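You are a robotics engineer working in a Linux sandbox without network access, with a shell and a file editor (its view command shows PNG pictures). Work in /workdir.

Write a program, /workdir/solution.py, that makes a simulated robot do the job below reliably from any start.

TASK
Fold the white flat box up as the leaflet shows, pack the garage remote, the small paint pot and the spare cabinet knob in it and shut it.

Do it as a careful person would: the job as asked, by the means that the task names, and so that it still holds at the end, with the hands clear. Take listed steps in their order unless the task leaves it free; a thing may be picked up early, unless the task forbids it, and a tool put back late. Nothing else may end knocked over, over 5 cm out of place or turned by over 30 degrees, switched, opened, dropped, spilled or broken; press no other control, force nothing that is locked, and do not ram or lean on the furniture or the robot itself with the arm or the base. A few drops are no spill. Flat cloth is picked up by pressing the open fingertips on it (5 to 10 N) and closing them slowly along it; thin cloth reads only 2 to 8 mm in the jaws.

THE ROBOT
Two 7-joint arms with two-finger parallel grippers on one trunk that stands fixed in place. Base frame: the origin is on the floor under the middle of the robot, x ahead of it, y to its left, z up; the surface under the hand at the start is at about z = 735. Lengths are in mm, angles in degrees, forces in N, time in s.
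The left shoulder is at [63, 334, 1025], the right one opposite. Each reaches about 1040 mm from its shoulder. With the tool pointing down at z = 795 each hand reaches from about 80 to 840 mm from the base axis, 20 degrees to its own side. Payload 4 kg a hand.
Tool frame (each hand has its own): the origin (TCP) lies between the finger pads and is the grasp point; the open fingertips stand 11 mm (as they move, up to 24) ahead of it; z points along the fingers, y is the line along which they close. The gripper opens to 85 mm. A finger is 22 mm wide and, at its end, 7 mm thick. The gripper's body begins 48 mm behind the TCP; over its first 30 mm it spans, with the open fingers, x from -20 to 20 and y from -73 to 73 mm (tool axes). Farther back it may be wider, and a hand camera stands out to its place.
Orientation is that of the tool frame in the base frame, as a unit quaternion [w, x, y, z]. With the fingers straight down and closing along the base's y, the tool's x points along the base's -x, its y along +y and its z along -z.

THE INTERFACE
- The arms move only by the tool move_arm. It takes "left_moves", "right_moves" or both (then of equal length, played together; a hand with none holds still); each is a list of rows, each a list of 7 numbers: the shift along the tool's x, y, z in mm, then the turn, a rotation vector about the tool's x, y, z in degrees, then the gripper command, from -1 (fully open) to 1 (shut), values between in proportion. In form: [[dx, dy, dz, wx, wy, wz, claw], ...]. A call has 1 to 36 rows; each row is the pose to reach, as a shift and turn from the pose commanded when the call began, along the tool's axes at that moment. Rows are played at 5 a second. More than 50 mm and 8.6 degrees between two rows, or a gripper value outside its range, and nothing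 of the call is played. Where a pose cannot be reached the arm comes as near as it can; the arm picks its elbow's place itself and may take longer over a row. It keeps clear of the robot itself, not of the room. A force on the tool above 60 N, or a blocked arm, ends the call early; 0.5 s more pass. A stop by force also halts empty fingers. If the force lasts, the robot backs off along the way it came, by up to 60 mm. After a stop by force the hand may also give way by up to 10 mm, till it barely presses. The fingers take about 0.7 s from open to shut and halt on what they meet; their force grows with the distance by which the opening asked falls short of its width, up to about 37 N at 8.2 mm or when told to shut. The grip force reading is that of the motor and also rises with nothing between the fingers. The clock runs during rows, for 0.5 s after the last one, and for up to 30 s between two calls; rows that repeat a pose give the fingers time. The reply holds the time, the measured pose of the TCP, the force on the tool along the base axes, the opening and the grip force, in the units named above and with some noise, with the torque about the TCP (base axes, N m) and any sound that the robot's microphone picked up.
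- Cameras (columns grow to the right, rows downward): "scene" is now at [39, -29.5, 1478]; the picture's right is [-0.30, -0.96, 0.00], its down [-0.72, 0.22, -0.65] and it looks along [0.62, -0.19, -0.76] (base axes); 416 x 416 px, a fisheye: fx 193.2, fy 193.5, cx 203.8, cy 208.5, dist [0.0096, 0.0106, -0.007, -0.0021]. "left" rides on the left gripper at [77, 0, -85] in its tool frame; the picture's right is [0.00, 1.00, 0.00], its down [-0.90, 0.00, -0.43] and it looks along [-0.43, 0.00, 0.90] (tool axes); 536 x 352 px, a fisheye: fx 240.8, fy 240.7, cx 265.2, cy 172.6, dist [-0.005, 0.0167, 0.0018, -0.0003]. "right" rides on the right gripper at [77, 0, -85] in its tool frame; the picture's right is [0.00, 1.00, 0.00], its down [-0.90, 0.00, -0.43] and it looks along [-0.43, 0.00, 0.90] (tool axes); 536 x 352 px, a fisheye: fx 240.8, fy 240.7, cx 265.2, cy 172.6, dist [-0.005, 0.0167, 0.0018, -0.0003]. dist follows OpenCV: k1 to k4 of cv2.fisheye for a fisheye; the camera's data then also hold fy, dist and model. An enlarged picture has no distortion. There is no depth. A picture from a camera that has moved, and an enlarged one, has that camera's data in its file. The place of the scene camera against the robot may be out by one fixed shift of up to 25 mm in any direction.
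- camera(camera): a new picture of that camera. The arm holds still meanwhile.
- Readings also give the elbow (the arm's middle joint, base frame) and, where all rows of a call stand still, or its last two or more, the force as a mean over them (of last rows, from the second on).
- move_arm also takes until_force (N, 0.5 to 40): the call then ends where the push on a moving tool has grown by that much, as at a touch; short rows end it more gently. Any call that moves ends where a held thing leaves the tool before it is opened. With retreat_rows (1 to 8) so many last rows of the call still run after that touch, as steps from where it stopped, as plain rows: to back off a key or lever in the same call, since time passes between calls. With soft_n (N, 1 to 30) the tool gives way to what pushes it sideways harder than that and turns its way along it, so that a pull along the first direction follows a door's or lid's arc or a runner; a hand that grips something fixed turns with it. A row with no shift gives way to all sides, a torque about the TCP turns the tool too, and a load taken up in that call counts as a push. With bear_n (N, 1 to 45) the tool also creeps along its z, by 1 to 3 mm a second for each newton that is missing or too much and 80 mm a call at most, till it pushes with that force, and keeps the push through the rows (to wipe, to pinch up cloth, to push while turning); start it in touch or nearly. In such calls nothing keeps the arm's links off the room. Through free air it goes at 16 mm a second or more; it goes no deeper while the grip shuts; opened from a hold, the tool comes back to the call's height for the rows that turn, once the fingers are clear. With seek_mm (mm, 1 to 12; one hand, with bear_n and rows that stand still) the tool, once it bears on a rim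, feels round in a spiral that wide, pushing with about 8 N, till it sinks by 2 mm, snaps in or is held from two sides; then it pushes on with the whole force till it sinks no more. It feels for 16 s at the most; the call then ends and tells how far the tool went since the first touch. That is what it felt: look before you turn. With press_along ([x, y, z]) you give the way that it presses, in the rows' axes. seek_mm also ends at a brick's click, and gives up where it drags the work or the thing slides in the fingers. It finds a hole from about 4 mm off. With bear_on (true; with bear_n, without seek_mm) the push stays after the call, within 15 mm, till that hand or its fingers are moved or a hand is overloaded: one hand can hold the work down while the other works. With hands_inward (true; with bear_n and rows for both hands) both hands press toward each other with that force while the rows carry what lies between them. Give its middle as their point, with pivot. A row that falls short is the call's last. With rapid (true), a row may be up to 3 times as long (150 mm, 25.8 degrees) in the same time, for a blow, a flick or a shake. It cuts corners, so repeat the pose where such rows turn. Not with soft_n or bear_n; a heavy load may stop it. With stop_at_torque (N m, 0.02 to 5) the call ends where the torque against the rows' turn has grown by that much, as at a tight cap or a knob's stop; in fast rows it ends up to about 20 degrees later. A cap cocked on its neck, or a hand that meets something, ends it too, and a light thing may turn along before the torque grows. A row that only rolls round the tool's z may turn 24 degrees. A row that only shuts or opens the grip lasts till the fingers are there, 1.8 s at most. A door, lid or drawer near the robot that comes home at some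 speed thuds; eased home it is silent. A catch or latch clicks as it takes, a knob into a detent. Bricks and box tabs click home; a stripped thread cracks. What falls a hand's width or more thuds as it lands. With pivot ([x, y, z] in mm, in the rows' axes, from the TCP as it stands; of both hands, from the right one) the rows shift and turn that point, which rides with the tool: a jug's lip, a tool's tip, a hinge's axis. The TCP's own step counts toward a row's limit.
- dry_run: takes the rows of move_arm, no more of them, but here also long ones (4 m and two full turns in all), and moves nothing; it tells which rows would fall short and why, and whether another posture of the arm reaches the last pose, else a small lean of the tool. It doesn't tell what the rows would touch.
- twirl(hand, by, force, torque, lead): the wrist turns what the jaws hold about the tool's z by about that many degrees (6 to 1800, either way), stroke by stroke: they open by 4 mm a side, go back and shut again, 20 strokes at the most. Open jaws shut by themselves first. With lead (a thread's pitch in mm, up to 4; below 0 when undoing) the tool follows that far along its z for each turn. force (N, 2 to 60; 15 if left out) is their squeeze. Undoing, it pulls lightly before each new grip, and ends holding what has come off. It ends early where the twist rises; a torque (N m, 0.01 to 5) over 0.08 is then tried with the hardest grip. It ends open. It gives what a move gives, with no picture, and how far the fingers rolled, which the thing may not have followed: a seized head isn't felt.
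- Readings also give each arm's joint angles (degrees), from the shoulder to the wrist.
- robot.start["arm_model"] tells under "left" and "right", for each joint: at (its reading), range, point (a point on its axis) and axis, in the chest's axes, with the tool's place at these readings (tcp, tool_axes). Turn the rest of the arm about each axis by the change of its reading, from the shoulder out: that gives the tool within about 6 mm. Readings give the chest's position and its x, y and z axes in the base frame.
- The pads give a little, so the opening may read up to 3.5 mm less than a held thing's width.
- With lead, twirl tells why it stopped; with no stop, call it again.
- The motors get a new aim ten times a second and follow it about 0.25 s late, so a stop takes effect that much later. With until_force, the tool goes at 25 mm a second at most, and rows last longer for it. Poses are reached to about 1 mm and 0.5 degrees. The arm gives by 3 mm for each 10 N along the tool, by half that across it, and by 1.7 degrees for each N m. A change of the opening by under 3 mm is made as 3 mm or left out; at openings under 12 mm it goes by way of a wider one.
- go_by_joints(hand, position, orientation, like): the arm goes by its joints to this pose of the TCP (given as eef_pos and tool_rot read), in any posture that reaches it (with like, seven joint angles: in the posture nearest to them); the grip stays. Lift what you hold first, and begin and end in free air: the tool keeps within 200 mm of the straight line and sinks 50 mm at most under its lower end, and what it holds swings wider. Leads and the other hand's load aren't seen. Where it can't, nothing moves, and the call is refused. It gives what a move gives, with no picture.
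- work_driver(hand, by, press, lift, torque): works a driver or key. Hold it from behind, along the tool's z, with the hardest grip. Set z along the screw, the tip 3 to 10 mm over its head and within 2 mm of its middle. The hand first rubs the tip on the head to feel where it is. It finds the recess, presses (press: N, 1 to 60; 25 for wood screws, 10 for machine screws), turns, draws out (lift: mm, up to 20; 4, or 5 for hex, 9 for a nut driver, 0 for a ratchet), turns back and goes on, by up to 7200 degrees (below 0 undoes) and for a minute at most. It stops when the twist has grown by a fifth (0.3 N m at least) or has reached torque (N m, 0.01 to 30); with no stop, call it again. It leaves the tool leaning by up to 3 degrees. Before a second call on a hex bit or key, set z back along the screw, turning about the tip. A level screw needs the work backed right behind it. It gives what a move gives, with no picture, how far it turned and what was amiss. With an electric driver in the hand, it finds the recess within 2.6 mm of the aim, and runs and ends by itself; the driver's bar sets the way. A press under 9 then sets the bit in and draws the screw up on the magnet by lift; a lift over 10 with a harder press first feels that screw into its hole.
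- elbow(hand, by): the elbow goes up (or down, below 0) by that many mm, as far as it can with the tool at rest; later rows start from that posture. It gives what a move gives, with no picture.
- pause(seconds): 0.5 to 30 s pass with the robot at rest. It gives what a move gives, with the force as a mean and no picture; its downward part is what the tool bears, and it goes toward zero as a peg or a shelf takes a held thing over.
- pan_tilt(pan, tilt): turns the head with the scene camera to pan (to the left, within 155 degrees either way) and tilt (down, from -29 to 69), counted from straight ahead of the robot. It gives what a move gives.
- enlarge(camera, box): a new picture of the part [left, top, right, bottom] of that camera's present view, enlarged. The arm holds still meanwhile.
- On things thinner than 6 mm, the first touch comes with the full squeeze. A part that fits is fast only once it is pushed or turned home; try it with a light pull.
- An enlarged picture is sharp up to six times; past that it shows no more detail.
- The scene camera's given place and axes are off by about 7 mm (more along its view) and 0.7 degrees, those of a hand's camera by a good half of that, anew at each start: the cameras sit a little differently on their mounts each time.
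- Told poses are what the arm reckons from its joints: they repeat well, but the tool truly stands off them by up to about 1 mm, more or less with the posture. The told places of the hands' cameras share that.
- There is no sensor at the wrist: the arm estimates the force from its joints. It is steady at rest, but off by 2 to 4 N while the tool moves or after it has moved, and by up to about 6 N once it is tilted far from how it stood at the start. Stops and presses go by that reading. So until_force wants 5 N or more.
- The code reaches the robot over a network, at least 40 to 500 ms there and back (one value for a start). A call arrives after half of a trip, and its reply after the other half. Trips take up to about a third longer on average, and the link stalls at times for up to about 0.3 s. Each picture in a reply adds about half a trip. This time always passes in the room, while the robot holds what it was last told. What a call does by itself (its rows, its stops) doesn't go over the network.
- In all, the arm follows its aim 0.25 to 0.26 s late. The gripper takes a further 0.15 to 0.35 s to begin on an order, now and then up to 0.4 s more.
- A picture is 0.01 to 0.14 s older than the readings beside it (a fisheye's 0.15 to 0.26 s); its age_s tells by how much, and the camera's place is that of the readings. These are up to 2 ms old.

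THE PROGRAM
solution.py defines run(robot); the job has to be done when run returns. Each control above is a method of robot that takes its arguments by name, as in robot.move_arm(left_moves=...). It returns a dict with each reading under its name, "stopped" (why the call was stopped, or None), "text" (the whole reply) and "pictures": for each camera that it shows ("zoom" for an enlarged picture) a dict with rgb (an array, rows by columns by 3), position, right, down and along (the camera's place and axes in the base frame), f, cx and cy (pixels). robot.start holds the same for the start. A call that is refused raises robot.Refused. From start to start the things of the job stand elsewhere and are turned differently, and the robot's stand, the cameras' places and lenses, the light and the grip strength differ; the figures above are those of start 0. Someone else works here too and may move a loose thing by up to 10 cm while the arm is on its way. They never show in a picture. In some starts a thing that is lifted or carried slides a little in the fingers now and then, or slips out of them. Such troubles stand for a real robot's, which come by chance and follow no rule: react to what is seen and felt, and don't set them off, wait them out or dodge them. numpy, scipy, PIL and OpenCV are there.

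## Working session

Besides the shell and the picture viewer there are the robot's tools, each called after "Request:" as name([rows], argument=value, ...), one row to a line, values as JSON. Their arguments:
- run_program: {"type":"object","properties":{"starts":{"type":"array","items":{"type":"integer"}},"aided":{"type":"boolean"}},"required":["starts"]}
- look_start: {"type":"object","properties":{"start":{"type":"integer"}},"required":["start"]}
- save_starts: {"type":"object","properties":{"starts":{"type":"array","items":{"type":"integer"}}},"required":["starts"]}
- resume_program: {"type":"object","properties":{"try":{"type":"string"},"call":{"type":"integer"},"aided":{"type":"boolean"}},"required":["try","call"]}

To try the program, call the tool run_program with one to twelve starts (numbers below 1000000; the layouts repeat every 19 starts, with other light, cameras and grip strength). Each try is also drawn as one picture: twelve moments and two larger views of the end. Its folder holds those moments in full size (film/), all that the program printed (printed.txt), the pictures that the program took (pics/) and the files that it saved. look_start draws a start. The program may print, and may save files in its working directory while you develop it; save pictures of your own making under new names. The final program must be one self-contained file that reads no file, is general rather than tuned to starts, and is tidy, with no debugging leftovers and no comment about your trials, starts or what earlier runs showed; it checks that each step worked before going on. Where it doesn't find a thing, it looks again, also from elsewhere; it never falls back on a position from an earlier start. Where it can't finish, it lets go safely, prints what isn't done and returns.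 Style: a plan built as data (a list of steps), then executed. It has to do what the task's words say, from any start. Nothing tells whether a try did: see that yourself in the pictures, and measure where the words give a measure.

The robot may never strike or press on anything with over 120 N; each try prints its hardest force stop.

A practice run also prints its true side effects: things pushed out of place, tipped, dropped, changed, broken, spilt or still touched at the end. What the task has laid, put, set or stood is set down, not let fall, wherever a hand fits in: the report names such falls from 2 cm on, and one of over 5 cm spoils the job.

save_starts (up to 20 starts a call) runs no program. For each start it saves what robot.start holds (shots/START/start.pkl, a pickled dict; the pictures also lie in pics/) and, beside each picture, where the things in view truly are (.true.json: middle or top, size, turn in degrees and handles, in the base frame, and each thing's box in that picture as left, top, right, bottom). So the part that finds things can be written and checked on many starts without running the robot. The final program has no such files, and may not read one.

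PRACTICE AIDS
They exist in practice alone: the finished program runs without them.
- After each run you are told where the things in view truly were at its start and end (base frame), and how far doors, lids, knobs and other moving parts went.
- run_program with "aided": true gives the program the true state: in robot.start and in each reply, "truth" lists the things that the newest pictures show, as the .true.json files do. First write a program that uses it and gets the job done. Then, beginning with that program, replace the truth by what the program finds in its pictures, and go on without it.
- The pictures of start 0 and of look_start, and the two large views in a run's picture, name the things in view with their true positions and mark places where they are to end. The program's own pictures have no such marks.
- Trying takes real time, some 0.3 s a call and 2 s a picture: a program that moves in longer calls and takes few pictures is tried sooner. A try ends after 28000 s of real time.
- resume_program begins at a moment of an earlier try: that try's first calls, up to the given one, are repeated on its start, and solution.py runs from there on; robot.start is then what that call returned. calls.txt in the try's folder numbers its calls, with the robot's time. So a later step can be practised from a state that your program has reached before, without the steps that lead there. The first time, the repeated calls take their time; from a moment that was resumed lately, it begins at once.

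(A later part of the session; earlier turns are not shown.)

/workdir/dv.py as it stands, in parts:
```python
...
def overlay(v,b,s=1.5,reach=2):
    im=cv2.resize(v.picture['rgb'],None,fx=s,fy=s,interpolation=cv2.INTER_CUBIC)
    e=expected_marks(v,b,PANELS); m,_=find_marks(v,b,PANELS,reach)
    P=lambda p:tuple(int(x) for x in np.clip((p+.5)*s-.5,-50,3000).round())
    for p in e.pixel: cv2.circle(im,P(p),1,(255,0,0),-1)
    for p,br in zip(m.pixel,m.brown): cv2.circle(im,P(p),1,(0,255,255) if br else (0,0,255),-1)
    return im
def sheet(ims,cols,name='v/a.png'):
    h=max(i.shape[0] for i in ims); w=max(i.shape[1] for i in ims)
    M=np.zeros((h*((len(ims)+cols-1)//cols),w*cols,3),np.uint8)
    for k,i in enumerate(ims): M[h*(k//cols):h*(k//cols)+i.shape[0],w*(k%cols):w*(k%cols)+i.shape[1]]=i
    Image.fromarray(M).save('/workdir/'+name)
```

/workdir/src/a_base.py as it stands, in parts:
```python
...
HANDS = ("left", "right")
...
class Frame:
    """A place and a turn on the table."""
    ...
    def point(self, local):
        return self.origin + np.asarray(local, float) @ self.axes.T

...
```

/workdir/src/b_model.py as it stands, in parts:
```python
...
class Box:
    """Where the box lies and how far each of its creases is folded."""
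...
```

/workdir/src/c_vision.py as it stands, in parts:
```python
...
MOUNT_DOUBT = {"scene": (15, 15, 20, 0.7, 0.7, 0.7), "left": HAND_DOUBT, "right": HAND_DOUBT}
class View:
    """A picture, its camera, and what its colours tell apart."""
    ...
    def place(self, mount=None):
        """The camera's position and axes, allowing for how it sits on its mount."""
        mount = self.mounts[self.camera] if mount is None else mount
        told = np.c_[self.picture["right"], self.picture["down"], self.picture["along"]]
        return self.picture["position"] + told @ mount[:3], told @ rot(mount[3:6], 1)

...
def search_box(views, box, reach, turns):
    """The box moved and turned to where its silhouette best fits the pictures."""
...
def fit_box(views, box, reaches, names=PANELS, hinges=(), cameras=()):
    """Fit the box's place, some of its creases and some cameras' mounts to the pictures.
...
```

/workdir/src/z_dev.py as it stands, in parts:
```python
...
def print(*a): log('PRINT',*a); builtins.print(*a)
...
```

```bash
cd /workdir; cat src/f_things.py src/h_plan.py src/z_dev.py dv.py
```

```text
# ------------------------------------------------------------ moving things

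def see_thing(job, name, hand, xy):
    """Look at a place on the table from above; the thing's patch, if it is near there."""
    thing, grid = THINGS[name], Grid(xy - 150, xy + 150, 1)
    camera = heading(xy - SHOULDER[hand])
    over = Frame(*xy, camera).pose((-35, 0, 120), down(0), 85)
    if clearance(job, over) < 10:
        over = over.shifted(170 * Z)
    job.arms.travel({hand: within_reach(hand, over)}, max(job.headroom(), over.p[2] - TABLE))
    view = job.hand_view(hand)
    mask = (grid.sample([view], "foreign", thing.middle) > 0.5) & (job.from_box(grid, view.place()[0], thing.middle) > 4)
    return pick_blob(name, find_blobs([view], grid, mask, thing.middle))


def hand_for(job, xy):
    return "left" if xy[1] > job.box.frame.origin[1] - 60 else "right"


def find_thing(job, name):
    """Find a thing on the table with the head, then with a hand; failing that, sweep the table with the hands."""
    job.survey()
    places = [job.things[name].xy] if name in job.things else []
    middle = MAP.xy[job.table].mean(axis=0)
    places += [middle + (x, y) for y in (430, 250, -300, -470) for x in (-190, 30)]
    for xy in places:
        hand = hand_for(job, xy)
        blob = see_thing(job, name, hand, xy)
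        if blob and np.linalg.norm(blob.xy - xy) > 40:
            blob = see_thing(job, name, hand, blob.xy)
        if blob:
            job.things[name] = blob
            return hand, blob
        job.park()
    raise Trouble(f"the {name} is not seen on the table")


def clearance(job, pose):
    """Room between the gripper's body or camera and what stands on the table."""
    body = [(0, 73, -50), (0, -73, -50), (95, 25, -90), (95, -25, -90), (-58, 0, -95), (0, 0, -200)]
    return MAP.at(MAP.distance(job.fixtures), pose.p + np.array(body) @ pose.axes.T).min()


def choose_grasp(job, name, hand, blob, jaws_after):
    """The grasp across the thing's short side, and the tool axes for setting it down with the jaws
    along `jaws_after` (None: as they were), that leave the most room and suit the arm."""
    thing, arms = THINGS[name], job.arms
    period = 180 if thing.length > thing.width else 30 if name == "small paint pot" else 90
    neighbours = [(other.xy, other.length / 2) for key, other in job.things.items() if key != name]
    off_card = MAP.distance(MAP.fill(job.box.outlines()))
    options = []
    for camera in blob.across + 90 + np.arange(0, 360, period):
        for pitch, roll in ((0, 0), (12, 0), (-12, 0), (24, 0), (-24, 0), (0, 8), (0, -8), (15, 8), (15, -8),
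                            (-15, 8), (-15, -8)):
            axes = down(camera) @ rot(Y, pitch) @ rot(X, roll)
            height = max(thing.grip, 2 + tip_drop(axes, thing.width))
            along = axes[:, 2] * vec(1, 1, 0) * 8
            pose = Frame(*blob.xy, 0).pose(along + height * Z, axes, thing.width)
            fingers = [blob.xy + side * (thing.width / 2 + 14) * axes[:2, 1] for side in (-1, 1)]
            room = min([MAP.at(off_card, fingers).min() + 12]
                       + [np.linalg.norm(finger - xy) - radius for finger in fingers for xy, radius in neighbours])
            joint = arms.roll_between(hand, arms.aim[hand], pose, arms.reading[f"{hand}_joint angles"][6])[1]
            cost = (abs(pitch) + 3 * abs(roll) + 3 * out_of_reach(hand, pose) + 4 * max(0, 22 - room)
                    + max(0, 45 - clearance(job, pose)) + max(0, abs(joint) - 140) + abs(joint) / 40)
            options.append((cost, pose, camera, pitch))
    _, pose, camera, pitch = min(options, key=lambda option: option[0])
    if jaws_after is not None:
        turns = jaws_after + vec(90, -90)
        camera = max(turns, key=lambda turn: cosd(turn) + 0.5 * cosd(turn - camera))
    return pose, down(camera) @ rot(Y, pitch)


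def holding(job, hand, name):
    return job.arms.reading[f"{hand}_finger_gap"] > THINGS[name].width - 6.5


def carry_way(job, start, goal, name, lid):
    """The way from one point to another, by a corner if that keeps clearer of what is in between."""
    blocked = job.fixtures | (MAP.distance(~job.table) < 1)
    if lid:
        blocked |= MAP.fill(outline for part, outline in zip(PANELS, job.box.outlines()) if part in LID_PARTS) > 0
    room = MAP.distance(blocked)
    corners = MAP.xy[::7, ::7].reshape(-1, 1, 2)
    t = np.linspace(0, 1, 14)[:, None]
    cost = 0
    for end in (start, goal):
        length = np.linalg.norm(corners[:, 0] - end, axis=1)
        tight = np.maximum(0, 95 - MAP.at(room, end + (corners - end) * t))
        cost = cost + length * (1 + (tight ** 2).mean(axis=1) / 150)
    return [start, corners[cost.argmin(), 0], goal]


def pick_up(job, name, hand, grasp):
    arms, thing = job.arms, THINGS[name]
    wide = grasp.opened(min(85, thing.width + 26))
    job.travel(**{hand: wide.shifted(45 * Z)})
    if arms.go(hand, wide, mm=5, until_force=9):
        arms.rise(hand, 60)
        raise Trouble(f"a finger met something beside the {name}")
    arms.go(hand, grasp.opened(thing.width + 10), *[grasp.opened(thing.width - 9)] * 5)
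    job.carrying = hand, name
    arms.rise(hand, 12, mm=4)
    check_hold(job)


def check_hold(job):
    hand, name = job.carrying
    if not holding(job, hand, name):
        job.carrying = None
        job.arms.go(hand, job.arms.aim[hand].opened(THINGS[name].width + 8).shifted(70 * Z), mm=20)
        raise Trouble(f"the {name} is not in the fingers")


def set_down(job, height):
    """Lower the held thing till it bears, at about this height of the TCP, and let go of it."""
    (hand, name), arms = job.carrying, job.arms
    aim = arms.aim[hand]
    arms.go(hand, aim.shifted(min(0, height + 14 - aim.p[2]) * Z), mm=10, until_force=12)
    arms.go(hand, aim.shifted((height - 8 - aim.p[2]) * Z), mm=1.5, until_force=5)
    rest = arms.pose(hand).p[2]
    job.carrying = None
    free = arms.aim[hand].opened(THINGS[name].width + 12)
    arms.go(hand, *[free] * 5, free.shifted(20 * Z), mm=8)
    arms.rise(hand, 70)
    return rest - height


def carry(job, hand, name, grasp, axes, way, heights):
    """Take the held thing along a way, turning it to the given tool axes meanwhile;
    `heights` is how far over the table its base goes at each point."""
    arms, start = job.arms, job.arms.aim[hand]
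    offset = (grasp.p - vec(*way[0], TABLE)) @ grasp.axes
    end = Pose(vec(*way[-1], TABLE) + axes @ offset, axes, start.gap)
    roll, _ = arms.roll_between(hand, start, end, arms.reading[f"{hand}_joint angles"][6])
    (lean0, roll0), (lean1, _) = lean_and_roll(start.axes), lean_and_roll(axes)
    gone = np.cumsum([0, *np.linalg.norm(np.diff(way, axis=0), axis=1) + 1e-3])
    for k in range(1, len(way)):
        poses = []
        for s in np.linspace(gone[k - 1], gone[k], 5):
            t = s / gone[-1]
            turned = rot(lean0 + (lean1 - lean0) * t, 1) @ down(roll0 + roll * t)
            base = vec(*(np.interp(s, gone, np.array(way)[:, i]) for i in (0, 1)), TABLE + heights[k])
            poses.append(Pose(base + turned @ offset, turned, start.gap))
        arms.go(hand, *poses, mm=24)
        check_hold(job)
    return end.p[2]


def work_area(job):
    """Where the blank and the fingers will pass, as a mask on MAP."""
    blank = Box(job.box.frame, {})
    stations = [job.station(end) for end in ENDS]
    outlines = [outline for t in np.linspace(0, 1, 9) for outline in
                blank.moved(Frame(*(blank.frame.place + (stations[0].place - blank.frame.place) * t))).outlines()]
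    area = MAP.distance(MAP.fill(outlines)) < 14
    for half, back, front in ((185, -325, 170), (115, -405, 245), (45, -450, 260)):
        corners = [(x, y, 0) for x in (-half, half) for y in (back, front)]
        area |= MAP.fill([np.concatenate([station.point(corners) for station in stations])]) > 0
    return area


def in_the_way(job):
    room = MAP.distance(work_area(job))
    return [name for name, blob in job.things.items() if MAP.at(room, blob.xy)[0] < blob.length / 2]


def make_room(job):
    """Move the things that lie in the work area to the nearest free places."""
    for name in in_the_way(job):
        hand, blob = find_thing(job, name)
        grasp, axes = choose_grasp(job, name, hand, blob, None)
        reach = np.linalg.norm(MAP.xy - SHOULDER[hand], axis=2)
        free = ((MAP.distance(work_area(job)) > blob.length / 2 + 18) & (MAP.distance(~job.table) > 75)
                & (MAP.distance(job.fixtures) > 115) & (reach > 310) & (reach < 640))
        for other, patch in job.things.items():
            if other != name:
                free &= np.linalg.norm(MAP.xy - patch.xy, axis=2) > 105
        if not free.any():
            raise Trouble(f"there is no free place for the {name}")
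        spot = MAP.xy[free][np.linalg.norm(MAP.xy[free] - blob.xy, axis=1).argmin()]
        pick_up(job, name, hand, grasp)
        set_down(job, carry(job, hand, name, grasp, axes, carry_way(job, blob.xy, spot, name, False), (0, 34, 34)))
    job.look()
    job.survey()


def pack(job, name):
    """Carry a thing low to the box, lift it over the wall and set it down on its spot."""
    thing, frame = THINGS[name], job.box.frame
    hand, blob = find_thing(job, name)
    grasp, axes = choose_grasp(job, name, hand, blob, frame.turn + thing.jaws)
    gate = frame.point((0, 165, 0) if frame.local(vec(*blob.xy, TABLE))[1] > 0 else (160, 0, 0))[:2]
    way = carry_way(job, blob.xy, gate, name, True) + [frame.point((*thing.spot, 0))[:2]]
    pick_up(job, name, hand, grasp)
    miss = set_down(job, carry(job, hand, name, grasp, axes, way, (0, 34, 34, 72)) + CARD)
    if miss < 14:
        job.packed.add(name)
    job.look()


# ------------------------------------------------------------------ the plan

Step = namedtuple("Step", "what action done")
TRIES = 4


def rests(name, low, high):
    return lambda job: low <= job.box.angles[name] <= high


def is_shut(job):
    return abs(job.box.angles["back wall"] - 90) < 7 and abs(job.box.angles["back wall"] + job.box.angles["lid"] - 180) < 4


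PLAN = [
    Step("clear the view", lambda job, attempt: clear_view(job), lambda job: job.overview is not None),
    Step("find the blank", lambda job, attempt: find_blank(job), lambda job: job.box is not None),
    Step("make room round the blank", lambda job, attempt: make_room(job), lambda job: not in_the_way(job)),
    *[Step(f"raise the {end} side", lambda job, attempt, end=end: raise_side(job, end, attempt),
           rests(f"{end} side", 84.5, 100)) for end in ENDS],
    *[Step(f"turn the {end} {wall} ear in", lambda job, attempt, end=end, wall=wall: turn_ear(job, end, wall, attempt),
           rests(f"{end} {wall} ear", 89, 110)) for end in ("far", "near") for wall in ("front", "back")],
    Step("raise the front wall and roll the inner wall home", close_front, lambda job: job.latched),
    Step("raise the back wall and the lid", raise_back, rests("back wall", 12, 95)),
    *[Step(f"fold the {name} in", lambda job, attempt, name=name: crease_lid_part(job, name, attempt),
           rests(name, low, 110)) for name, low in (("near wing", 89.5), ("far wing", 89.5), ("flap", 40))],
    *[Step(f"pack the {name}", lambda job, attempt, name=name: pack(job, name),
           lambda job, name=name: name in job.packed) for name in THINGS],
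    Step("shut the lid", shut_lid, is_shut),
]


def let_go(job):
    """Set down what is held, open the fingers a little and take the hands away."""
    arms = job.arms
    if job.carrying:
        set_down(job, TABLE + 15)
    for hand in HANDS:
        if np.linalg.norm(arms.aim[hand].p - HOME[hand].p) > 5:
            arms.aim_here(hand)
            loose = arms.aim[hand].opened(min(85, arms.pose(hand).gap + 12))
            arms.go(hand, *[loose] * 4, loose.shifted(-60 * loose.axes[:, 2]), mm=10)
    job.park()


def carry_out(job, step):
    for attempt in range(TRIES):
        if step.done(job):
            return True
        try:
            step.action(job, attempt)
        except Trouble as trouble:
            print(f"{step.what}: {trouble}")
            try:
                let_go(job)
                if job.box:
                    job.look()
            except Trouble as further:
                print(f"{step.what}: {further}")
    return step.done(job)


def run(robot):
    job = Job(robot)
    for number, step in enumerate(PLAN):
        if not carry_out(job, step):
            print("Not done:", "; ".join(left.what for left in PLAN[number:]))
            return
    print("The box is folded, packed and shut.")


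# ======== dev layer (never in the final program) ========
import pickle, builtins, traceback, time, os
_log=open('log.txt','a')
def log(*a): builtins.print(*a,file=_log); _log.flush()
def print(*a): log('PRINT',*a); builtins.print(*a)
SH={'near side':('right side','Ns'),'far side':('left side','Fs'),'near front ear':('right front ear','Nf'),'far front ear':('left front ear','Ff'),'near back ear':('right back ear','Nb'),'far back ear':('left back ear','Fb'),'front wall':('front wall','FW'),'wall top':('wall top','WT'),'inner wall':('inner wall','IW'),'back wall':('back wall','BW'),'lid':('lid','Lid'),'flap':('lid flap','Fl'),'far wing':('left lid wing','Fw'),'near wing':('right lid wing','Nw')}
class D: n=0; T={}; seen={}; fresh=set(); job=None; views=[]; t=0
def fmt(v,d=1): return ','.join(f'{x:.{d}f}' for x in v)
def _truth(r):
    D.fresh=set()
    for t in r.get('truth') or []:
        n=t['name'].replace('white flat box ','').replace('white flat ',''); D.T[n]=t; D.fresh.add(n)
def _changes():
    o=''
    for k,(tn,sh) in SH.items():
        if tn in D.fresh:
            a=round(D.T[tn]['now'])
            if abs(a-D.seen.get(k,0))>1: o+=f' {sh}={a}'; D.seen[k]=a
    for n in ('box',*THINGS):
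        if n in D.fresh:
            t=D.T[n]; v=np.r_[t['centre'],t['tilt']]
            if np.abs(v-D.seen.get(n,0)).max()>2: o+=f" {n.split()[-1]}({fmt(t['centre'],0)} y{t['yaw']:.0f} t{t['tilt']})"; D.seen[n]=v
    return o
_call=Arms.call
def _dcall(self,name,**kw):
    D.n+=1; r=_call(self,name,**kw); _truth(r); D.t=r.get('t',D.t)
    skip=('stops so far','t:','left_','right_','chest','head pan','left joints allow','right joints allow')
    ex=' | '.join(l for l in r['text'].split('\n') if not l.startswith(skip)) if name not in('camera','enlarge') else ''
    ch=_changes(); hs=''
    if name in('move_arm','pause') and D.job and D.job.box:
        B=D.job.box.frame
        for h in HANDS:
            if h+'_moves' in kw or (name=='pause' and np.abs(self.force(h)).max()>4):
                m=self.pose(h); hs+=f" {h[0].upper()}({fmt(B.local(m.tip()))}) g{m.gap:.0f} F({fmt(self.force(h)@B.axes,0)})"
    fr=[f.name for f in traceback.extract_stack() if f.name not in('_dcall','move','go','run','carry_out','<lambda>','<module>','_drun','_dstep')][-2:]
    if name not in('camera','enlarge') or ch: log(f"  [{D.n}] {'.'.join(fr)}{hs}{ch}"+(f' ## {ex}' if ex else ''))
    return r
Arms.call=_dcall
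_vinit=View.__init__
def _dview(self,camera,picture,mounts):
    _vinit(self,camera,picture,mounts); j=D.job
    if j is not None and KEEP:
        os.makedirs('views',exist_ok=True)
        pickle.dump(dict(camera=camera,picture={k:v for k,v in picture.items()},mounts={k:v.copy() for k,v in mounts.items()},T=dict(D.T),box=j.box and (j.box.frame.place,j.box.angles)),open(f'views/{D.n:04d}.pkl','wb'))
View.__init__=_dview
_look=Job.look
def _dlook(self,*c):
    try: _look(self,*c)
    finally:
        b=self.box; o=f"LOOK [{D.n}] at({fmt(b.frame.place)})"
        if 'box' in D.T: o+=f" err({fmt(b.frame.place-[*D.T['box']['centre'][:2],wrap(D.T['box']['yaw']-180)])})"
        for k in list(c)+(['back wall','lid'] if self.back_raised else []):
            t=D.T.get(SH[k][0]); o+=f" {SH[k][1]}={b.angles[k]:.1f}"+(f"/{t['now']:.0f}" if t else '')
            if t and TRUE_ANGLES and abs(t['now']-b.angles[k])>2.5: o+='!'; self.box=self.box.folded({k:t['now']})
        log(o)
Job.look=_dlook
_survey=Job.survey
def _dsurvey(self):
    _survey(self); log(f'SURVEY [{D.n}]',' '.join(f"{n.split()[-1]}({fmt(b.xy,0)})" for n,b in self.things.items()),'stations',[round(self.station(e).place[0]) for e in ENDS])
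Job.survey=_dsurvey
def _state(job):
    s={k:v for k,v in job.__dict__.items() if k not in('arms','overview','box','things','table','fixtures')}
    s.update(aim={h:tuple(p) for h,p in job.arms.aim.items()},ov=job.overview and job.overview.picture,box=job.box and (job.box.frame.place,job.box.angles),n=D.n,
             things={k:tuple(v) for k,v in job.things.items()},masks=None if job.table is None else (np.packbits(job.table),np.packbits(job.fixtures)))
    return s
def _restore(job,s):
    s=dict(s); D.n=s.pop('n'); job.arms.aim={h:Pose(*p) for h,p in s.pop('aim').items()}; b=s.pop('box'); job.box=b and Box(Frame(*b[0]),b[1])
    job.things={k:Blob(*v) for k,v in s.pop('things').items()}; m=s.pop('masks'); ov=s.pop('ov'); job.__dict__.update(s)
    if m: job.table,job.fixtures=(np.unpackbits(x)[:MAP.shape[0]*MAP.shape[1]].reshape(MAP.shape)>0 for x in m)
    job.overview=ov and View('scene',ov,job.mounts)
def run(robot):
    job=D.job=Job(robot); _truth(robot.start); first=0
    if RESUME:
        import base64,zlib
        first,s=pickle.loads(zlib.decompress(base64.b64decode(RESUME))); _restore(job,s)
    for number,step in list(enumerate(PLAN))[first:LAST]:
        log(f'STEP {number} {step.what} @{D.n} t={D.t}'); s=_state(job)
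        if s['ov']: s['ov']={**s['ov'],'rgb':s['ov']['rgb']}
        pickle.dump((number,s),open(f'state{number}.pkl','wb'))
        try: ok=carry_out(job,step)
        except Exception: log('CRASH',traceback.format_exc()); return
        if not ok: print('Not done:',step.what); return
    pickle.dump((number+1,_state(job)),open(f'state{number+1}.pkl','wb'))
    log('END',D.n,D.t,' '.join(f"{sh}={D.T[tn]['now']:.0f}" for tn,sh in SH.values() if tn in D.T))
import glob,pickle,time,sys,json,os
from PIL import Image
exec(''.join(open(f'/workdir/src/{n}.py').read() for n in ('a_base','b_model','c_vision')))
def loadpic(f):
    c=json.load(open(f[:-4]+'.json'))
    for k in ('position','right','down','along','dist'):
        if k in c: c[k]=np.array(c[k])
    c['rgb']=np.array(Image.open(f).convert('RGB')); return c
def overlay(v,b,s=1.5,reach=2):
    im=cv2.resize(v.picture['rgb'],None,fx=s,fy=s,interpolation=cv2.INTER_CUBIC)
    e=expected_marks(v,b,PANELS); m,_=find_marks(v,b,PANELS,reach)
    P=lambda p:tuple(int(x) for x in np.clip((p+.5)*s-.5,-50,3000).round())
    for p in e.pixel: cv2.circle(im,P(p),1,(255,0,0),-1)
    for p,br in zip(m.pixel,m.brown): cv2.circle(im,P(p),1,(0,255,255) if br else (0,0,255),-1)
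    return im
def sheet(ims,cols,name='v/a.png'):
    h=max(i.shape[0] for i in ims); w=max(i.shape[1] for i in ims)
    M=np.zeros((h*((len(ims)+cols-1)//cols),w*cols,3),np.uint8)
    for k,i in enumerate(ims): M[h*(k//cols):h*(k//cols)+i.shape[0],w*(k%cols):w*(k%cols)+i.shape[1]]=i
    Image.fromarray(M).save('/workdir/'+name)
```

```bash
cd /workdir; cat src/g_fold.py
```

```text
# ------------------------------------------------------------------- folding

def slide(job, goal):
    """Draw the box to a place with fingertips pressed on it."""
    arms, start = job.arms, job.box.frame
    if job.back_raised:
        grips = {"left": ((0, -10), down(0), 50)}
        goal = Frame(*goal.origin[:2], start.turn)
    else:
        grips = {"left": ((0, 177 if job.box.angles["front wall"] < 5 else 10), down(0, 10, 90), 0),
                 "right": ((0, -340), down(0, 10, 270), 0)}
    way = [Frame(*(start.place + (goal.place - start.place) * t)) for t in np.linspace(0, 1, 7)]

    def at(hand, frame, height):
        xy, axes, gap = grips[hand]
        pose = within_reach(hand, frame.pose((*xy, CARD), axes, gap))
        return pose.shifted((height + tip_drop(pose.axes, gap)) * Z)

    job.travel(**{hand: at(hand, start, 25) for hand in grips})
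    arms.move({hand: [at(hand, start, 4)] for hand in grips}, mm=12)
    arms.move({hand: [at(hand, start, -4.5)] for hand in grips}, mm=3)
    arms.move({hand: [at(hand, frame, -4.5) for frame in way] for hand in grips}, mm=8)
    arms.move({hand: [arms.aim[hand]._replace(p=arms.pose(hand).p + up * Z) for up in (2, 30)] for hand in grips},
              mm=10)
    job.look()


def take_station(job, end):
    """Bring the box to where this end of it can be worked on."""
    for _ in range(4):
        goal = job.station(end)
        off = goal.local(job.box.frame.origin)
        if abs(off[0]) < 7 and abs(off[1]) < 20 and (job.back_raised or abs(job.box.frame.turn) < 2.5):
            return
        slide(job, goal)
    raise Trouble("the box does not come to its place")


def hold(job, hand, xy, axes, gap, newtons, height=CARD, sideways=(0, 0)):
    """Hold the box down with fingertips."""
    touching = job.box.frame.pose((*xy, height + tip_drop(axes, gap)), axes, gap)
    job.travel(**{hand: touching.shifted(25 * Z)})
    job.arms.press(hand, touching, job.box.frame.axes @ (*sideways, newtons))


def unhold(job, hand):
    job.arms.ease_off(hand)
    job.arms.rise(hand, 30)


class Rim:
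    """Poses of two fingers, side by side, at a panel's free edge.

    The frame has its origin under the hinge and x toward the middle of the blank.
    `first` tells which finger meets the edge first, `flip` turns the hand's camera inward."""

    def __init__(self, frame, length, gap, y=0, first=1, flip=False):
        self.frame, self.length, self.gap, self.y, self.first, self.flip = frame, length, gap, y, first, flip

    def corner(self, finger):
        """The lower edge of a finger's inner face (finger 1, -1, or 0 for between them), in tool axes."""
        return vec(-11, finger * self.first * (self.gap / 2 + 6), 0) * (-1 if self.flip else 1)

    def pose(self, x, z, yaw=0, roll=0, lean=0, finger=0):
        axes = rot(Z, yaw * self.first) @ rot(X, roll * self.first) @ down(0 if self.flip else 180, lean, 180)
        y = self.y + finger * self.first * (self.gap / 2 + 6)
        return self.frame.pose((x, y, z), axes, self.gap, self.corner(finger))

    def edge(self, angle):
        """x and z of the free edge, on the outer face."""
        return vec(-self.length * cosd(angle) - CARD / 2 * sind(angle),
                   CARD / 2 + self.length * sind(angle) - CARD / 2 * cosd(angle))

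    def behind(self, angle, depth=14, lean=None):
        """Fingers against the outer face, their ends this far below the edge."""
        lean = np.clip(75 - angle, -15, 20) if lean is None else lean
        slope = max(angle, 90 - lean)
        return self.pose(*self.edge(angle) + depth * vec(cosd(slope), -sind(slope)), lean=lean)

    def on_top(self, angle, table):
        """Finger ends on the edge of a panel that leans far inward: their height sets its angle."""
        return self.pose(*self.edge(angle) + (9, table))


def lift_edge(job, hand, rim, push, angle):
    """Get both fingers under a panel.  One presses on the cut edge and lifts it by friction,
    the other slips under it.  Returns the height at which the fingers felt the table."""
    arms, x, table = job.arms, -rim.length, 0.8

    def first_finger(x, z):
        return rim.pose(x, z, -5, 0, 1, 1)

    def felt():
        return rim.frame.local(arms.pose(hand).opened(rim.gap).tip(rim.corner(1)))

    job.travel(**{hand: first_finger(x - 8, 25)})
    arms.go(hand, first_finger(x - 8, 3), mm=10)
    if angle * rim.length < 400:
        free = arms.force(hand)
        arms.go(hand, first_finger(x - 4, 1.8), first_finger(x + 1, 1.8), mm=3)
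        x, z = x + 0.4 * push, table - 2.5
        for _ in range(4):
            arms.go(hand, first_finger(x - 0.4 * push, z), first_finger(x, z), mm=3)
            missing = push + ((arms.force(hand) - free) @ rim.frame.axes)[0]
            if missing < 1.5:
                break
            x += min(5, 1.1 * missing)
            z -= 2 * max(0, felt()[2] - table)
        if missing > push / 2 or felt()[0] > 9 - rim.length:
            raise Trouble("the finger does not feel the panel's edge")
        arms.go(hand, rim.pose(x, table + 5, -5, 3, 1, 1), rim.pose(x, table + 10, -5, 7, 3, 1),
                rim.pose(x, table + 10, 0, 7, 3, 1), rim.pose(x, table + 3, 4, 7, 3, -1), mm=3)
    else:
        x += 6
        arms.go(hand, rim.pose(x - 14, 4, 4, 7, 9, -1))
    inward = ((0, 6, 9), (1, 10, 16), (2.5, 14, 22), (4, 18, 22), (6, 21, 22), (9, 23, 22), (12, 24, 22))
    arms.go(hand, *[rim.pose(x + dx * SIDE_HEIGHT / rim.length, z, 4 * (1 - i / 7), 7 * (1 - i / 7), lean, -1)
                    for i, (dx, z, lean) in enumerate(inward)], mm=6)
    return table


def overfold(job, hand, rim, name, angle, seconds, y_after):
    """Lift a panel and bend it well past upright for a while, as it springs back."""
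    arms, y_before = job.arms, rim.y
    table = lift_edge(job, hand, rim, 12, job.box.angles[name])
    way = []
    for step in range(55, min(int(angle) + 4, 126), 5):
        rim.y = np.interp(step, [70, 105], [y_before, y_after])
        way.append(rim.behind(step, np.interp(step, [90, 130], [17, 12])))
    back = way[::-2]
    if angle > 125:
        pressed = [rim.on_top(step, table) for step in np.linspace(128, angle, 4)]
        way += [rim.behind(130, 4, -6)] + pressed
        back = pressed[::-1] + [rim.on_top(step, table) for step in (115, 100, 85)]
    arms.go(hand, *way, mm=8)
    if angle > 125:
        for _ in range(2):
            arms.go(hand, arms.aim[hand].shifted((way[-1].p - arms.pose(hand).p) * Z), mm=3)
            arms.wait(seconds // 2)
    else:
        arms.wait(seconds)
    arms.go(hand, *back, mm=12)
    arms.rise(hand, 40)


def raise_side(job, end, attempt):
    name, sx = f"{end} side", ENDS[end]
    take_station(job, end)
    hold(job, "right", (0, -50), down(270, 30, 270), 40, 32, sideways=(-3, 0))
    rim = Rim(job.box.frame.child(sx * SIDE_HINGE, 0, 90 + sx * 90), SIDE_HEIGHT, 46, sx * 21, sx, flip=True)
    overfold(job, "left", rim, name, 140.5 + 2 * attempt * (job.box.angles[name] > 70), 40, -sx * 40)
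    unhold(job, "right")
    job.box = job.box.folded({name: 87})
    job.look(name)
    for _ in range(6):
        if job.box.angles[name] > 100:  # its ears are wedged on the walls, and creep free
            job.arms.wait(30)
            job.look(name)
    job.look(f"{end} front ear", f"{end} back ear")


def turn_ear(job, end, wall, attempt):
    """Pinch an ear from above and swing it in, well past square."""
    name, sx, sy, arms = f"{end} {wall} ear", ENDS[end], 1 if wall == "front" else -1, job.arms
    hand, holder = ("left", "right") if wall == "front" else ("right", "left")
    if end == "near" or abs(job.box.frame.origin[0] - job.station("far").origin[0]) > 40:
        take_station(job, end)
    hold(job, holder, (0, -200 if wall == "front" else 150), down(-sy * 90, 20, -sy * 90), 0, 15)

    def pinch(angle, gap, height=26):
        along = vec(-sx * sind(angle), sy * cosd(angle), 0)
        return job.box.frame.pose(vec(sx * SIDE_HINGE, sy * EAR_HINGE, height) + 44 * along,
                                  down(heading(-sx * along)), gap)

    now = job.box.angles[name]
    start, top = max(now, 0), 165 + 2 * attempt * (now > 70)
    outward = job.box.frame.axes @ (sx * X) * 44 * sind(start - now)
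    job.travel(**{hand: pinch(start, 50, 70).shifted(outward)})
    arms.go(hand, pinch(start, 50).shifted(outward), mm=12)
    arms.go(hand, pinch(start, 20).shifted(outward / 2), *[pinch(start, 0)] * 4, mm=12)
    if not 1.2 < arms.reading[f"{hand}_finger_gap"] < 7:
        raise Trouble(f"the {name} is not between the fingers")
    arms.go(hand, *[pinch(angle, 0) for angle in np.linspace(start, top, 30)])
    arms.wait(10 if wall == "front" else 15)
    arms.go(hand, *[pinch(angle, 0) for angle in np.linspace(top, 95, 10)], pinch(95, 20), *[pinch(95, 30)] * 3,
            pinch(95, 30, 75), mm=20)
    unhold(job, holder)
    job.box = job.box.folded({name: 93})
    job.look(name)


def inner_wall_point(front, top, inner, depth):
    """Y and Z of the inner wall's outer face, this far from its crease, at these three crease angles."""
    def way(angle):
        return vec(cosd(angle), sind(angle))

    return (vec(WALL_HINGE, CARD / 2) + WALL_HEIGHT * way(front) + WALL_TOP * way(front + top)
            + depth * way(front + top + inner) + CARD / 2 * way(front + top + inner - 90))


def raise_front(job):
    """Stand the front wall up with the inner wall straight above it."""
    arms, frame = job.arms, job.box.frame
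    rim = Rim(frame.child(0, WALL_HINGE, -90), WALL_HEIGHT + WALL_TOP + INNER_HEIGHT, 30)
    lift_edge(job, "left", rim, 7, job.box.angles["front wall"])
    arms.go("left", *[rim.behind(angle, 16) for angle in range(30, 76, 5)], mm=8)

    def stick(angle, roll):
        axes = down(90 - roll)
        half = 11 * abs(axes[1, 0]) + 7 * abs(axes[1, 1])
        return frame.pose((0, WALL_HINGE + 95 * cosd(angle) + 1.7 + half, 95 * sind(angle)), axes)

    arms.go("left", *[stick(75, roll) for roll in (0, *range(0, 91, 15))])
    arms.go("left", *[stick(angle, 90) for angle in (80, 85, 90)], mm=6)


def roll_inner_wall(job):
    """Bend the inner wall over the ears, then pinch it against the front wall till its tabs are past the floor."""
    arms, frame = job.arms, job.box.frame

    def stick(angles, depth=26, gap=0, dz=-3):
        y, z = inner_wall_point(*angles, depth)
        return frame.pose((0, y + 7 + gap / 2, z + dz), down(0), gap)

    def astride(angles, depth, dz):
        inside, z = inner_wall_point(*angles, depth)
        outside = 93 + 54 * cosd(angles[0]) + np.interp(z, [40, 54], [0, 6])
        return frame.pose((0, (inside + outside) / 2, z + dz), down(0), outside - inside)

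    arms.go("left", stick((91, 10, 9), 34), mm=5)
    for pair in (((91, 25, 10), (91, 42, 10)), ((90, 55, 10), (89, 68, 10)), ((88, 80, 10), (88, 90, 12))):
        arms.go("left", *map(stick, pair), mm=4)
    arms.go("left", *[stick((87, 80, 8), 36, gap, 0) for gap in (0, 14, 30, 45, 54, 54, 54)], mm=20)
    for first, second, depth, dz in (((88, 86, 16), (88, 88, 26), 38, -2.5), ((88, 88, 36), (88, 88, 46), 42, -2.5),
                                     ((89, 88, 56), (89, 88, 64), 46, -1), ((89, 84, 74), (90, 80, 84), 46, 1)):
        arms.go("left", astride(first, depth, dz), *[astride(second, depth, dz)] * 3, mm=4)
    pinch = astride((90, 74, 106), 46, 5).opened(0)
    arms.go("left", *[pinch] * 5)
    for _ in range(12):
        if arms.reading["left_finger_gap"] < 12:
            break
        arms.wait(5)
    arms.go("left", pinch.shifted(-12 * Z), *[pinch.opened(30)] * 4, pinch.opened(30).shifted(80 * Z), mm=20)


def close_front(job, attempt):
    hold(job, "right", (0, -40), down(270, 18, 270), 0, 25)
    raise_front(job)
    roll_inner_wall(job)
    unhold(job, "right")
    job.box = job.box.folded({"front wall": 90, "wall top": 85, "inner wall": 95})
    job.look()
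    clicks = job.arms.clicks
    hold(job, "left", (0, 88), down(0), 0, 30, WALL_HEIGHT + CARD)
    unhold(job, "left")
    job.latched = job.arms.clicks > clicks
    if job.latched:
        job.box = job.box.folded({name: 90 for name in TRAY_PARTS})
    job.look("front wall")


def raise_back(job, attempt):
    """Lift the lid by its flap till the back wall stands, and let both sink back as far as they will."""
    arms = job.arms
    hold(job, "left", (0, -30), down(0, 15, 90), 0, 25)
    rim = Rim(job.box.frame.child(0, -WALL_HINGE, 90), WALL_HEIGHT + LID_LENGTH + FLAP_LENGTH, 30)
    lift_edge(job, "right", rim, 9, job.box.angles["back wall"])
    way = [rim.behind(angle, 18 if angle < 35 else 22) for angle in (*range(12, 31, 3), *range(35, 96, 5))]
    arms.go("right", *way, mm=14)
    arms.go("right", *way[::-2], way[0].shifted(job.box.frame.axes @ (-30 * Y)), mm=24)
    unhold(job, "left")
    job.back_raised = True
    job.box = job.box.folded({"back wall": 35})
    job.look()


def lay_lid_flat(job, hand, y, axes, gap, sideways):
    """Press the lid down on the table and hold it there.  Returns the way the fingers came."""
    box = job.box

    def on_lid(part, above=0):
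        laid = box.folded({name: box.angles[name] * part for name in ("back wall", "lid")})
        normal = laid.placed["lid"][0][:, 2] @ box.frame.axes
        drop = 11 * abs(axes[:, 0] @ normal) + (gap / 2 + 6.5) * abs(axes[:, 1] @ normal)
        return box.frame.pose(box.frame.local(laid.on("lid", (0, y, CARD + drop + above))), axes, gap)

    way = [on_lid(1, 20), *[on_lid(part, 2) for part in np.linspace(1, 0, 6)]]
    job.travel(**{hand: way[0]})
    job.arms.go(hand, *way, mm=10)
    job.arms.press(hand, on_lid(0), box.frame.axes @ (sideways, 0, 32))
    return way


def crease_lid_part(job, name, attempt):
    """Fold a wing or the flap in, with the lid held on the table."""
    if name == "near wing":
        take_station(job, "near")
        hand, holder, grip = "left", "right", (-295, down(270, 30, 270), 40, -3)
        rim = Rim(job.box.frame.child(-WING_HINGE, -243, 0), WING_HEIGHT, 40, 0, -1, flip=True)
        angle, seconds, y_after = 154, 16, 35
    elif name == "far wing":
        take_station(job, "far")
        hand, holder, grip = "right", "left", (-180, down(90, 25, 90), 40, 0)
        rim = Rim(job.box.frame.child(WING_HINGE, -243, 180), WING_HEIGHT, 40, 0, -1, flip=True)
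        angle, seconds, y_after = 154, 16, 22
    else:
        hand, holder, grip = "right", "left", (-180, down(90, 25, 90), 40, 0)
        rim = Rim(job.box.frame.child(0, -FLAP_HINGE, 90), FLAP_LENGTH, 40, -26)
        angle, seconds, y_after = 112, 0, 0
    way = lay_lid_flat(job, holder, *grip)
    overfold(job, hand, rim, name, angle + 3 * attempt * (job.box.angles[name] > angle - 80), seconds, y_after)
    job.arms.travel({hand: HOME[hand]}, job.headroom())
    job.arms.ease_off(holder)
    job.arms.go(holder, *way[::-1], mm=8)
    job.box = job.box.folded({name: angle - 60})
    job.look(name)


# ------------------------------------------------------------------ shutting

def lid_axes(back, lid):
    """The lid's hinge, the way along the lid, and the normal of its inner face."""
    return (vec(0, -WALL_HINGE - WALL_HEIGHT * cosd(back), CARD / 2 + WALL_HEIGHT * sind(back)),
            vec(0, -cosd(back + lid), sind(back + lid)), vec(0, sind(back + lid), cosd(back + lid)))


def shut_lid(job, attempt):
    """Raise the back wall, bend the lid over, tuck the flap behind the front wall and press the lid level."""
    arms, frame = job.arms, job.box.frame

    def behind_lid(back, lid, along, lean, forward=0):
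        hinge, way, inward = lid_axes(back, lid)
        axes = down(270, lean, 270)
        slope = max(back + lid, 90 - lean)
        corner = hinge + LID_LENGTH * way - CARD / 2 * inward + (LID_LENGTH - along) * vec(0, cosd(slope), -sind(slope))
        return frame.pose(corner + forward * Y, axes, 0, (-11, 0, 0))

    def against_flap(lid, flap, depth, off):
        hinge, way, inward = lid_axes(90, lid)
        along, outward = way * cosd(flap) + inward * sind(flap), way * sind(flap) - inward * cosd(flap)
        return frame.pose(hinge + LID_LENGTH * way + depth * along + (CARD / 2 + off) * outward,
                          down(90, 35, 90), 0, (-11, 0, 0))

    hold(job, "left", (0, 91), down(90, 35, 90), 0, 25, 51)
    back, lid = job.box.angles["back wall"], job.box.angles["lid"]
    start = behind_lid(back, lid, 148, 35)
    start = start.shifted(-min(12, start.tip()[2] - TABLE - 10) * Z)
    outside = start.shifted(frame.axes @ (-90 * Y))
    job.travel(right=outside)
    arms.go("right", start, *[behind_lid(angle, lid, 148, 35) for angle in np.linspace(back, 90 - lid, 14)],
            behind_lid(90, max(lid, 10), 148, 35), mm=15)
    arms.go("right", behind_lid(90, max(lid, 10), 35, 35, 2), mm=15)
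    arms.go("right", *[behind_lid(90, angle, 35, 35 - angle / 6, 3) for angle in range(20, 61, 10) if angle > lid],
            mm=3)
    arms.ease_off("left")
    arms.go("left", arms.aim["left"].shifted(frame.axes @ (0, 25, 15)), against_flap(60, 51, 24, 25),
            against_flap(60, 51, 24, 4), mm=10)
    for lid, flap, depth, off in ((62, 70, 26, -2), (63, 90, 26, -5), (64, 105, 26, -8), (65, 112, 24, -9),
                                  (68, 112, 22, -9), (72, 110, 20, -9), (76, 106, 18, -8), (79, 100, 16, -7)):
        arms.move({"left": [against_flap(lid + 2, flap, depth, off)], "right": [behind_lid(90, lid, 35, 25, 4)]}, mm=2)
    tucked = arms.aim["left"]
    arms.go("left", tucked.shifted(frame.axes @ (0, 15, 3)), tucked.shifted(frame.axes @ (0, 25, 50)), mm=10)
    axes = down(90, 15, 90)

    def on_lid(height):
        return frame.pose((0, 60, height + tip_drop(axes, 0)), axes)

    arms.go("left", on_lid(115), mm=15)
    for height in (75, 65, 58, 55):
        arms.move({"left": [on_lid(height)], "right": [behind_lid(90, np.interp(height, [56, 85], [90, 79]), 35, 25, 4)]},
                  mm=3)
    arms.wait(30)
    arms.go("right", arms.aim["right"].shifted(frame.axes @ (0, -10, 100)), mm=8)
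    arms.go("left", on_lid(120), mm=4)
    job.box = job.box.folded({name: 90 for name in LID_PARTS})
    job.park()
    arms.wait(15)
    job.look()
```

```bash
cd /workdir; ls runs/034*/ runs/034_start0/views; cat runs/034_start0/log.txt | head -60
cat > t6.py <<'E'
from dv import *
import sys
d=sys.argv[1]
fs=sorted(glob.glob(f'runs/{d}/views/*.pkl'))
mounts={c:np.zeros(6) for c in MOUNT_DOUBT}
def V(n):
    p=pickle.load(open(f'runs/{d}/views/{n:04d}.pkl','rb')); return View(p['camera'],p['picture'],mounts),p
ns=[int(os.path.basename(f)[:4]) for f in fs]; print(ns)
vs=[V(n)[0] for n in ns[:14]]
T=V(ns[13])[1]['T']; print(T['box'])
tab=vs[1:4]; b1=vs[4:6]; hv=vs[6:12]; scene=vs[12:14]
rough=search_box(tab,Box(Frame(480,60,0),{}),240,range(-60,61,4)); print(rough.frame.place)
before,share=fit_box(b1,rough,(12,6,3,2)); print(before.frame.place,share)
after,sh=fit_box(scene,before,(12,6,3,2)); print(after.frame.place,sh)
s=search_box(hv[:1],after,48,(-2,0,2)); print(s.frame.place)
box,share=fit_box(hv,s,(14,7,3,2),cameras=HANDS); print(box.frame.place,share,mounts)
middle=(0,-80,0)
mounts['scene'][:3]+=(box.frame.point(middle)-after.frame.point(middle))@scene[0].place()[1]
box,sh=fit_box(hv+scene,box,(6,4,2,2),cameras=tuple(MOUNT_DOUBT)); print(box.frame.place,sh,mounts)
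print(fit_box(scene,box,(2,))[1])
sheet([overlay(v,box,1.1) for v in hv+scene],3)
E
python3 t6.py 034_start0
```

```text
runs/034_start0/:
calls.txt
film
film.png
log.txt
pics
printed.txt
solution.py
state0.pkl
state1.pkl
views

runs/034_start0/views:
0006.pkl
0007.pkl
0008.pkl
0009.pkl
0010.pkl
0011.pkl
0014.pkl
0017.pkl
0021.pkl
0025.pkl
0028.pkl
0032.pkl
0034.pkl
0035.pkl
0036.pkl
0037.pkl
0038.pkl
0039.pkl
0040.pkl
0043.pkl
0046.pkl
0050.pkl
0054.pkl
0057.pkl
0061.pkl
0063.pkl
0064.pkl

runs/034_start11/:
calls.txt
film
film.png
log.txt
pics
printed.txt
solution.py
state0.pkl
state1.pkl
views
STEP 0 clear the view @0 t=0
  [1] _run_code.clear_view box(483,128,736 y-179 t0) remote(586,393,743 y-97 t0) pot(445,-327,748 y23 t0) knob(460,378,747 y-33 t0)
  [2] park.travel
  [3] park.travel
  [4] clear_view.settle_posture
  [5] clear_view.settle_posture
STEP 1 find the blank @6 t=13.6
  [12] find_blank.travel
  [13] find_blank.hand_view
  [15] find_blank.travel
  [16] find_blank.hand_view
  [18] find_blank.travel
  [19] find_blank.travel
  [20] find_blank.hand_view
  [22] park.travel
  [23] find_blank.travel
  [24] find_blank.hand_view
  [26] find_blank.travel
  [27] find_blank.hand_view
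  [29] find_blank.travel
  [30] find_blank.travel
  [31] find_blank.hand_view
  [33] park.travel
PRINT find the blank: the cameras do not agree on the blank
  [41] find_blank.travel
  [42] find_blank.hand_view
  [44] find_blank.travel
  [45] find_blank.hand_view
  [47] find_blank.travel
  [48] find_blank.travel
  [49] find_blank.hand_view
  [51] park.travel
  [52] find_blank.travel
  [53] find_blank.hand_view
  [55] find_blank.travel
  [56] find_blank.hand_view
  [58] find_blank.travel
  [59] find_blank.travel
  [60] find_blank.hand_view
  [62] park.travel
PRINT find the blank: the cameras do not agree on the blank
PRINT Not done: find the blank
[6, 7, 8, 9, 10, 11, 14, 17, 21, 25, 28, 32, 34, 35, 36, 37, 38, 39, 40, 43, 46, 50, 54, 57, 61, 63, 64]
{'name': 'white flat box', 'centre': [483.0, 128.0, 736.0], 'size': [173.0, 183.0, 3.0], 'yaw': -179.0, 'tilt': 0, 'foot_top_z': [735.0, 738.0]}
[508. 124.   0.]
[ 5.10255500e+02  1.24199287e+02 -1.04698687e-01] 0.22741935483870968
[ 5.10252592e+02  1.24245146e+02 -1.01597534e-01] 0.22741935483870968
[ 4.86252592e+02  1.24245146e+02 -1.01597534e-01]
[482.69436052 127.53331994   0.62174511] 0.6016042780748663 {'scene': array([0., 0., 0., 0., 0., 0.]), 'left': array([ 1.54615244,  2.33936133,  3.44923675,  0.05459669, -0.29819604,
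        0.1632585 ]), 'right': array([-0.95904746,  4.0229922 ,  2.94341961,  0.31009741,  0.41457405,
       -0.33393911])}
[482.69209444 127.53179198   0.62342843] 0.5951807228915663 {'scene': array([-15.49034999,  13.96270244,  13.25182081,  -0.31543019,
         0.93790542,  -0.32977436]), 'left': array([ 1.54133218,  2.33927841,  3.44984739,  0.0542497 , -0.29734729,
        0.1620253 ]), 'right': array([-0.96333472,  4.02247009,  2.9423812 ,  0.31030107,  0.41537318,
       -0.33514699])}
0.5758064516129032
```

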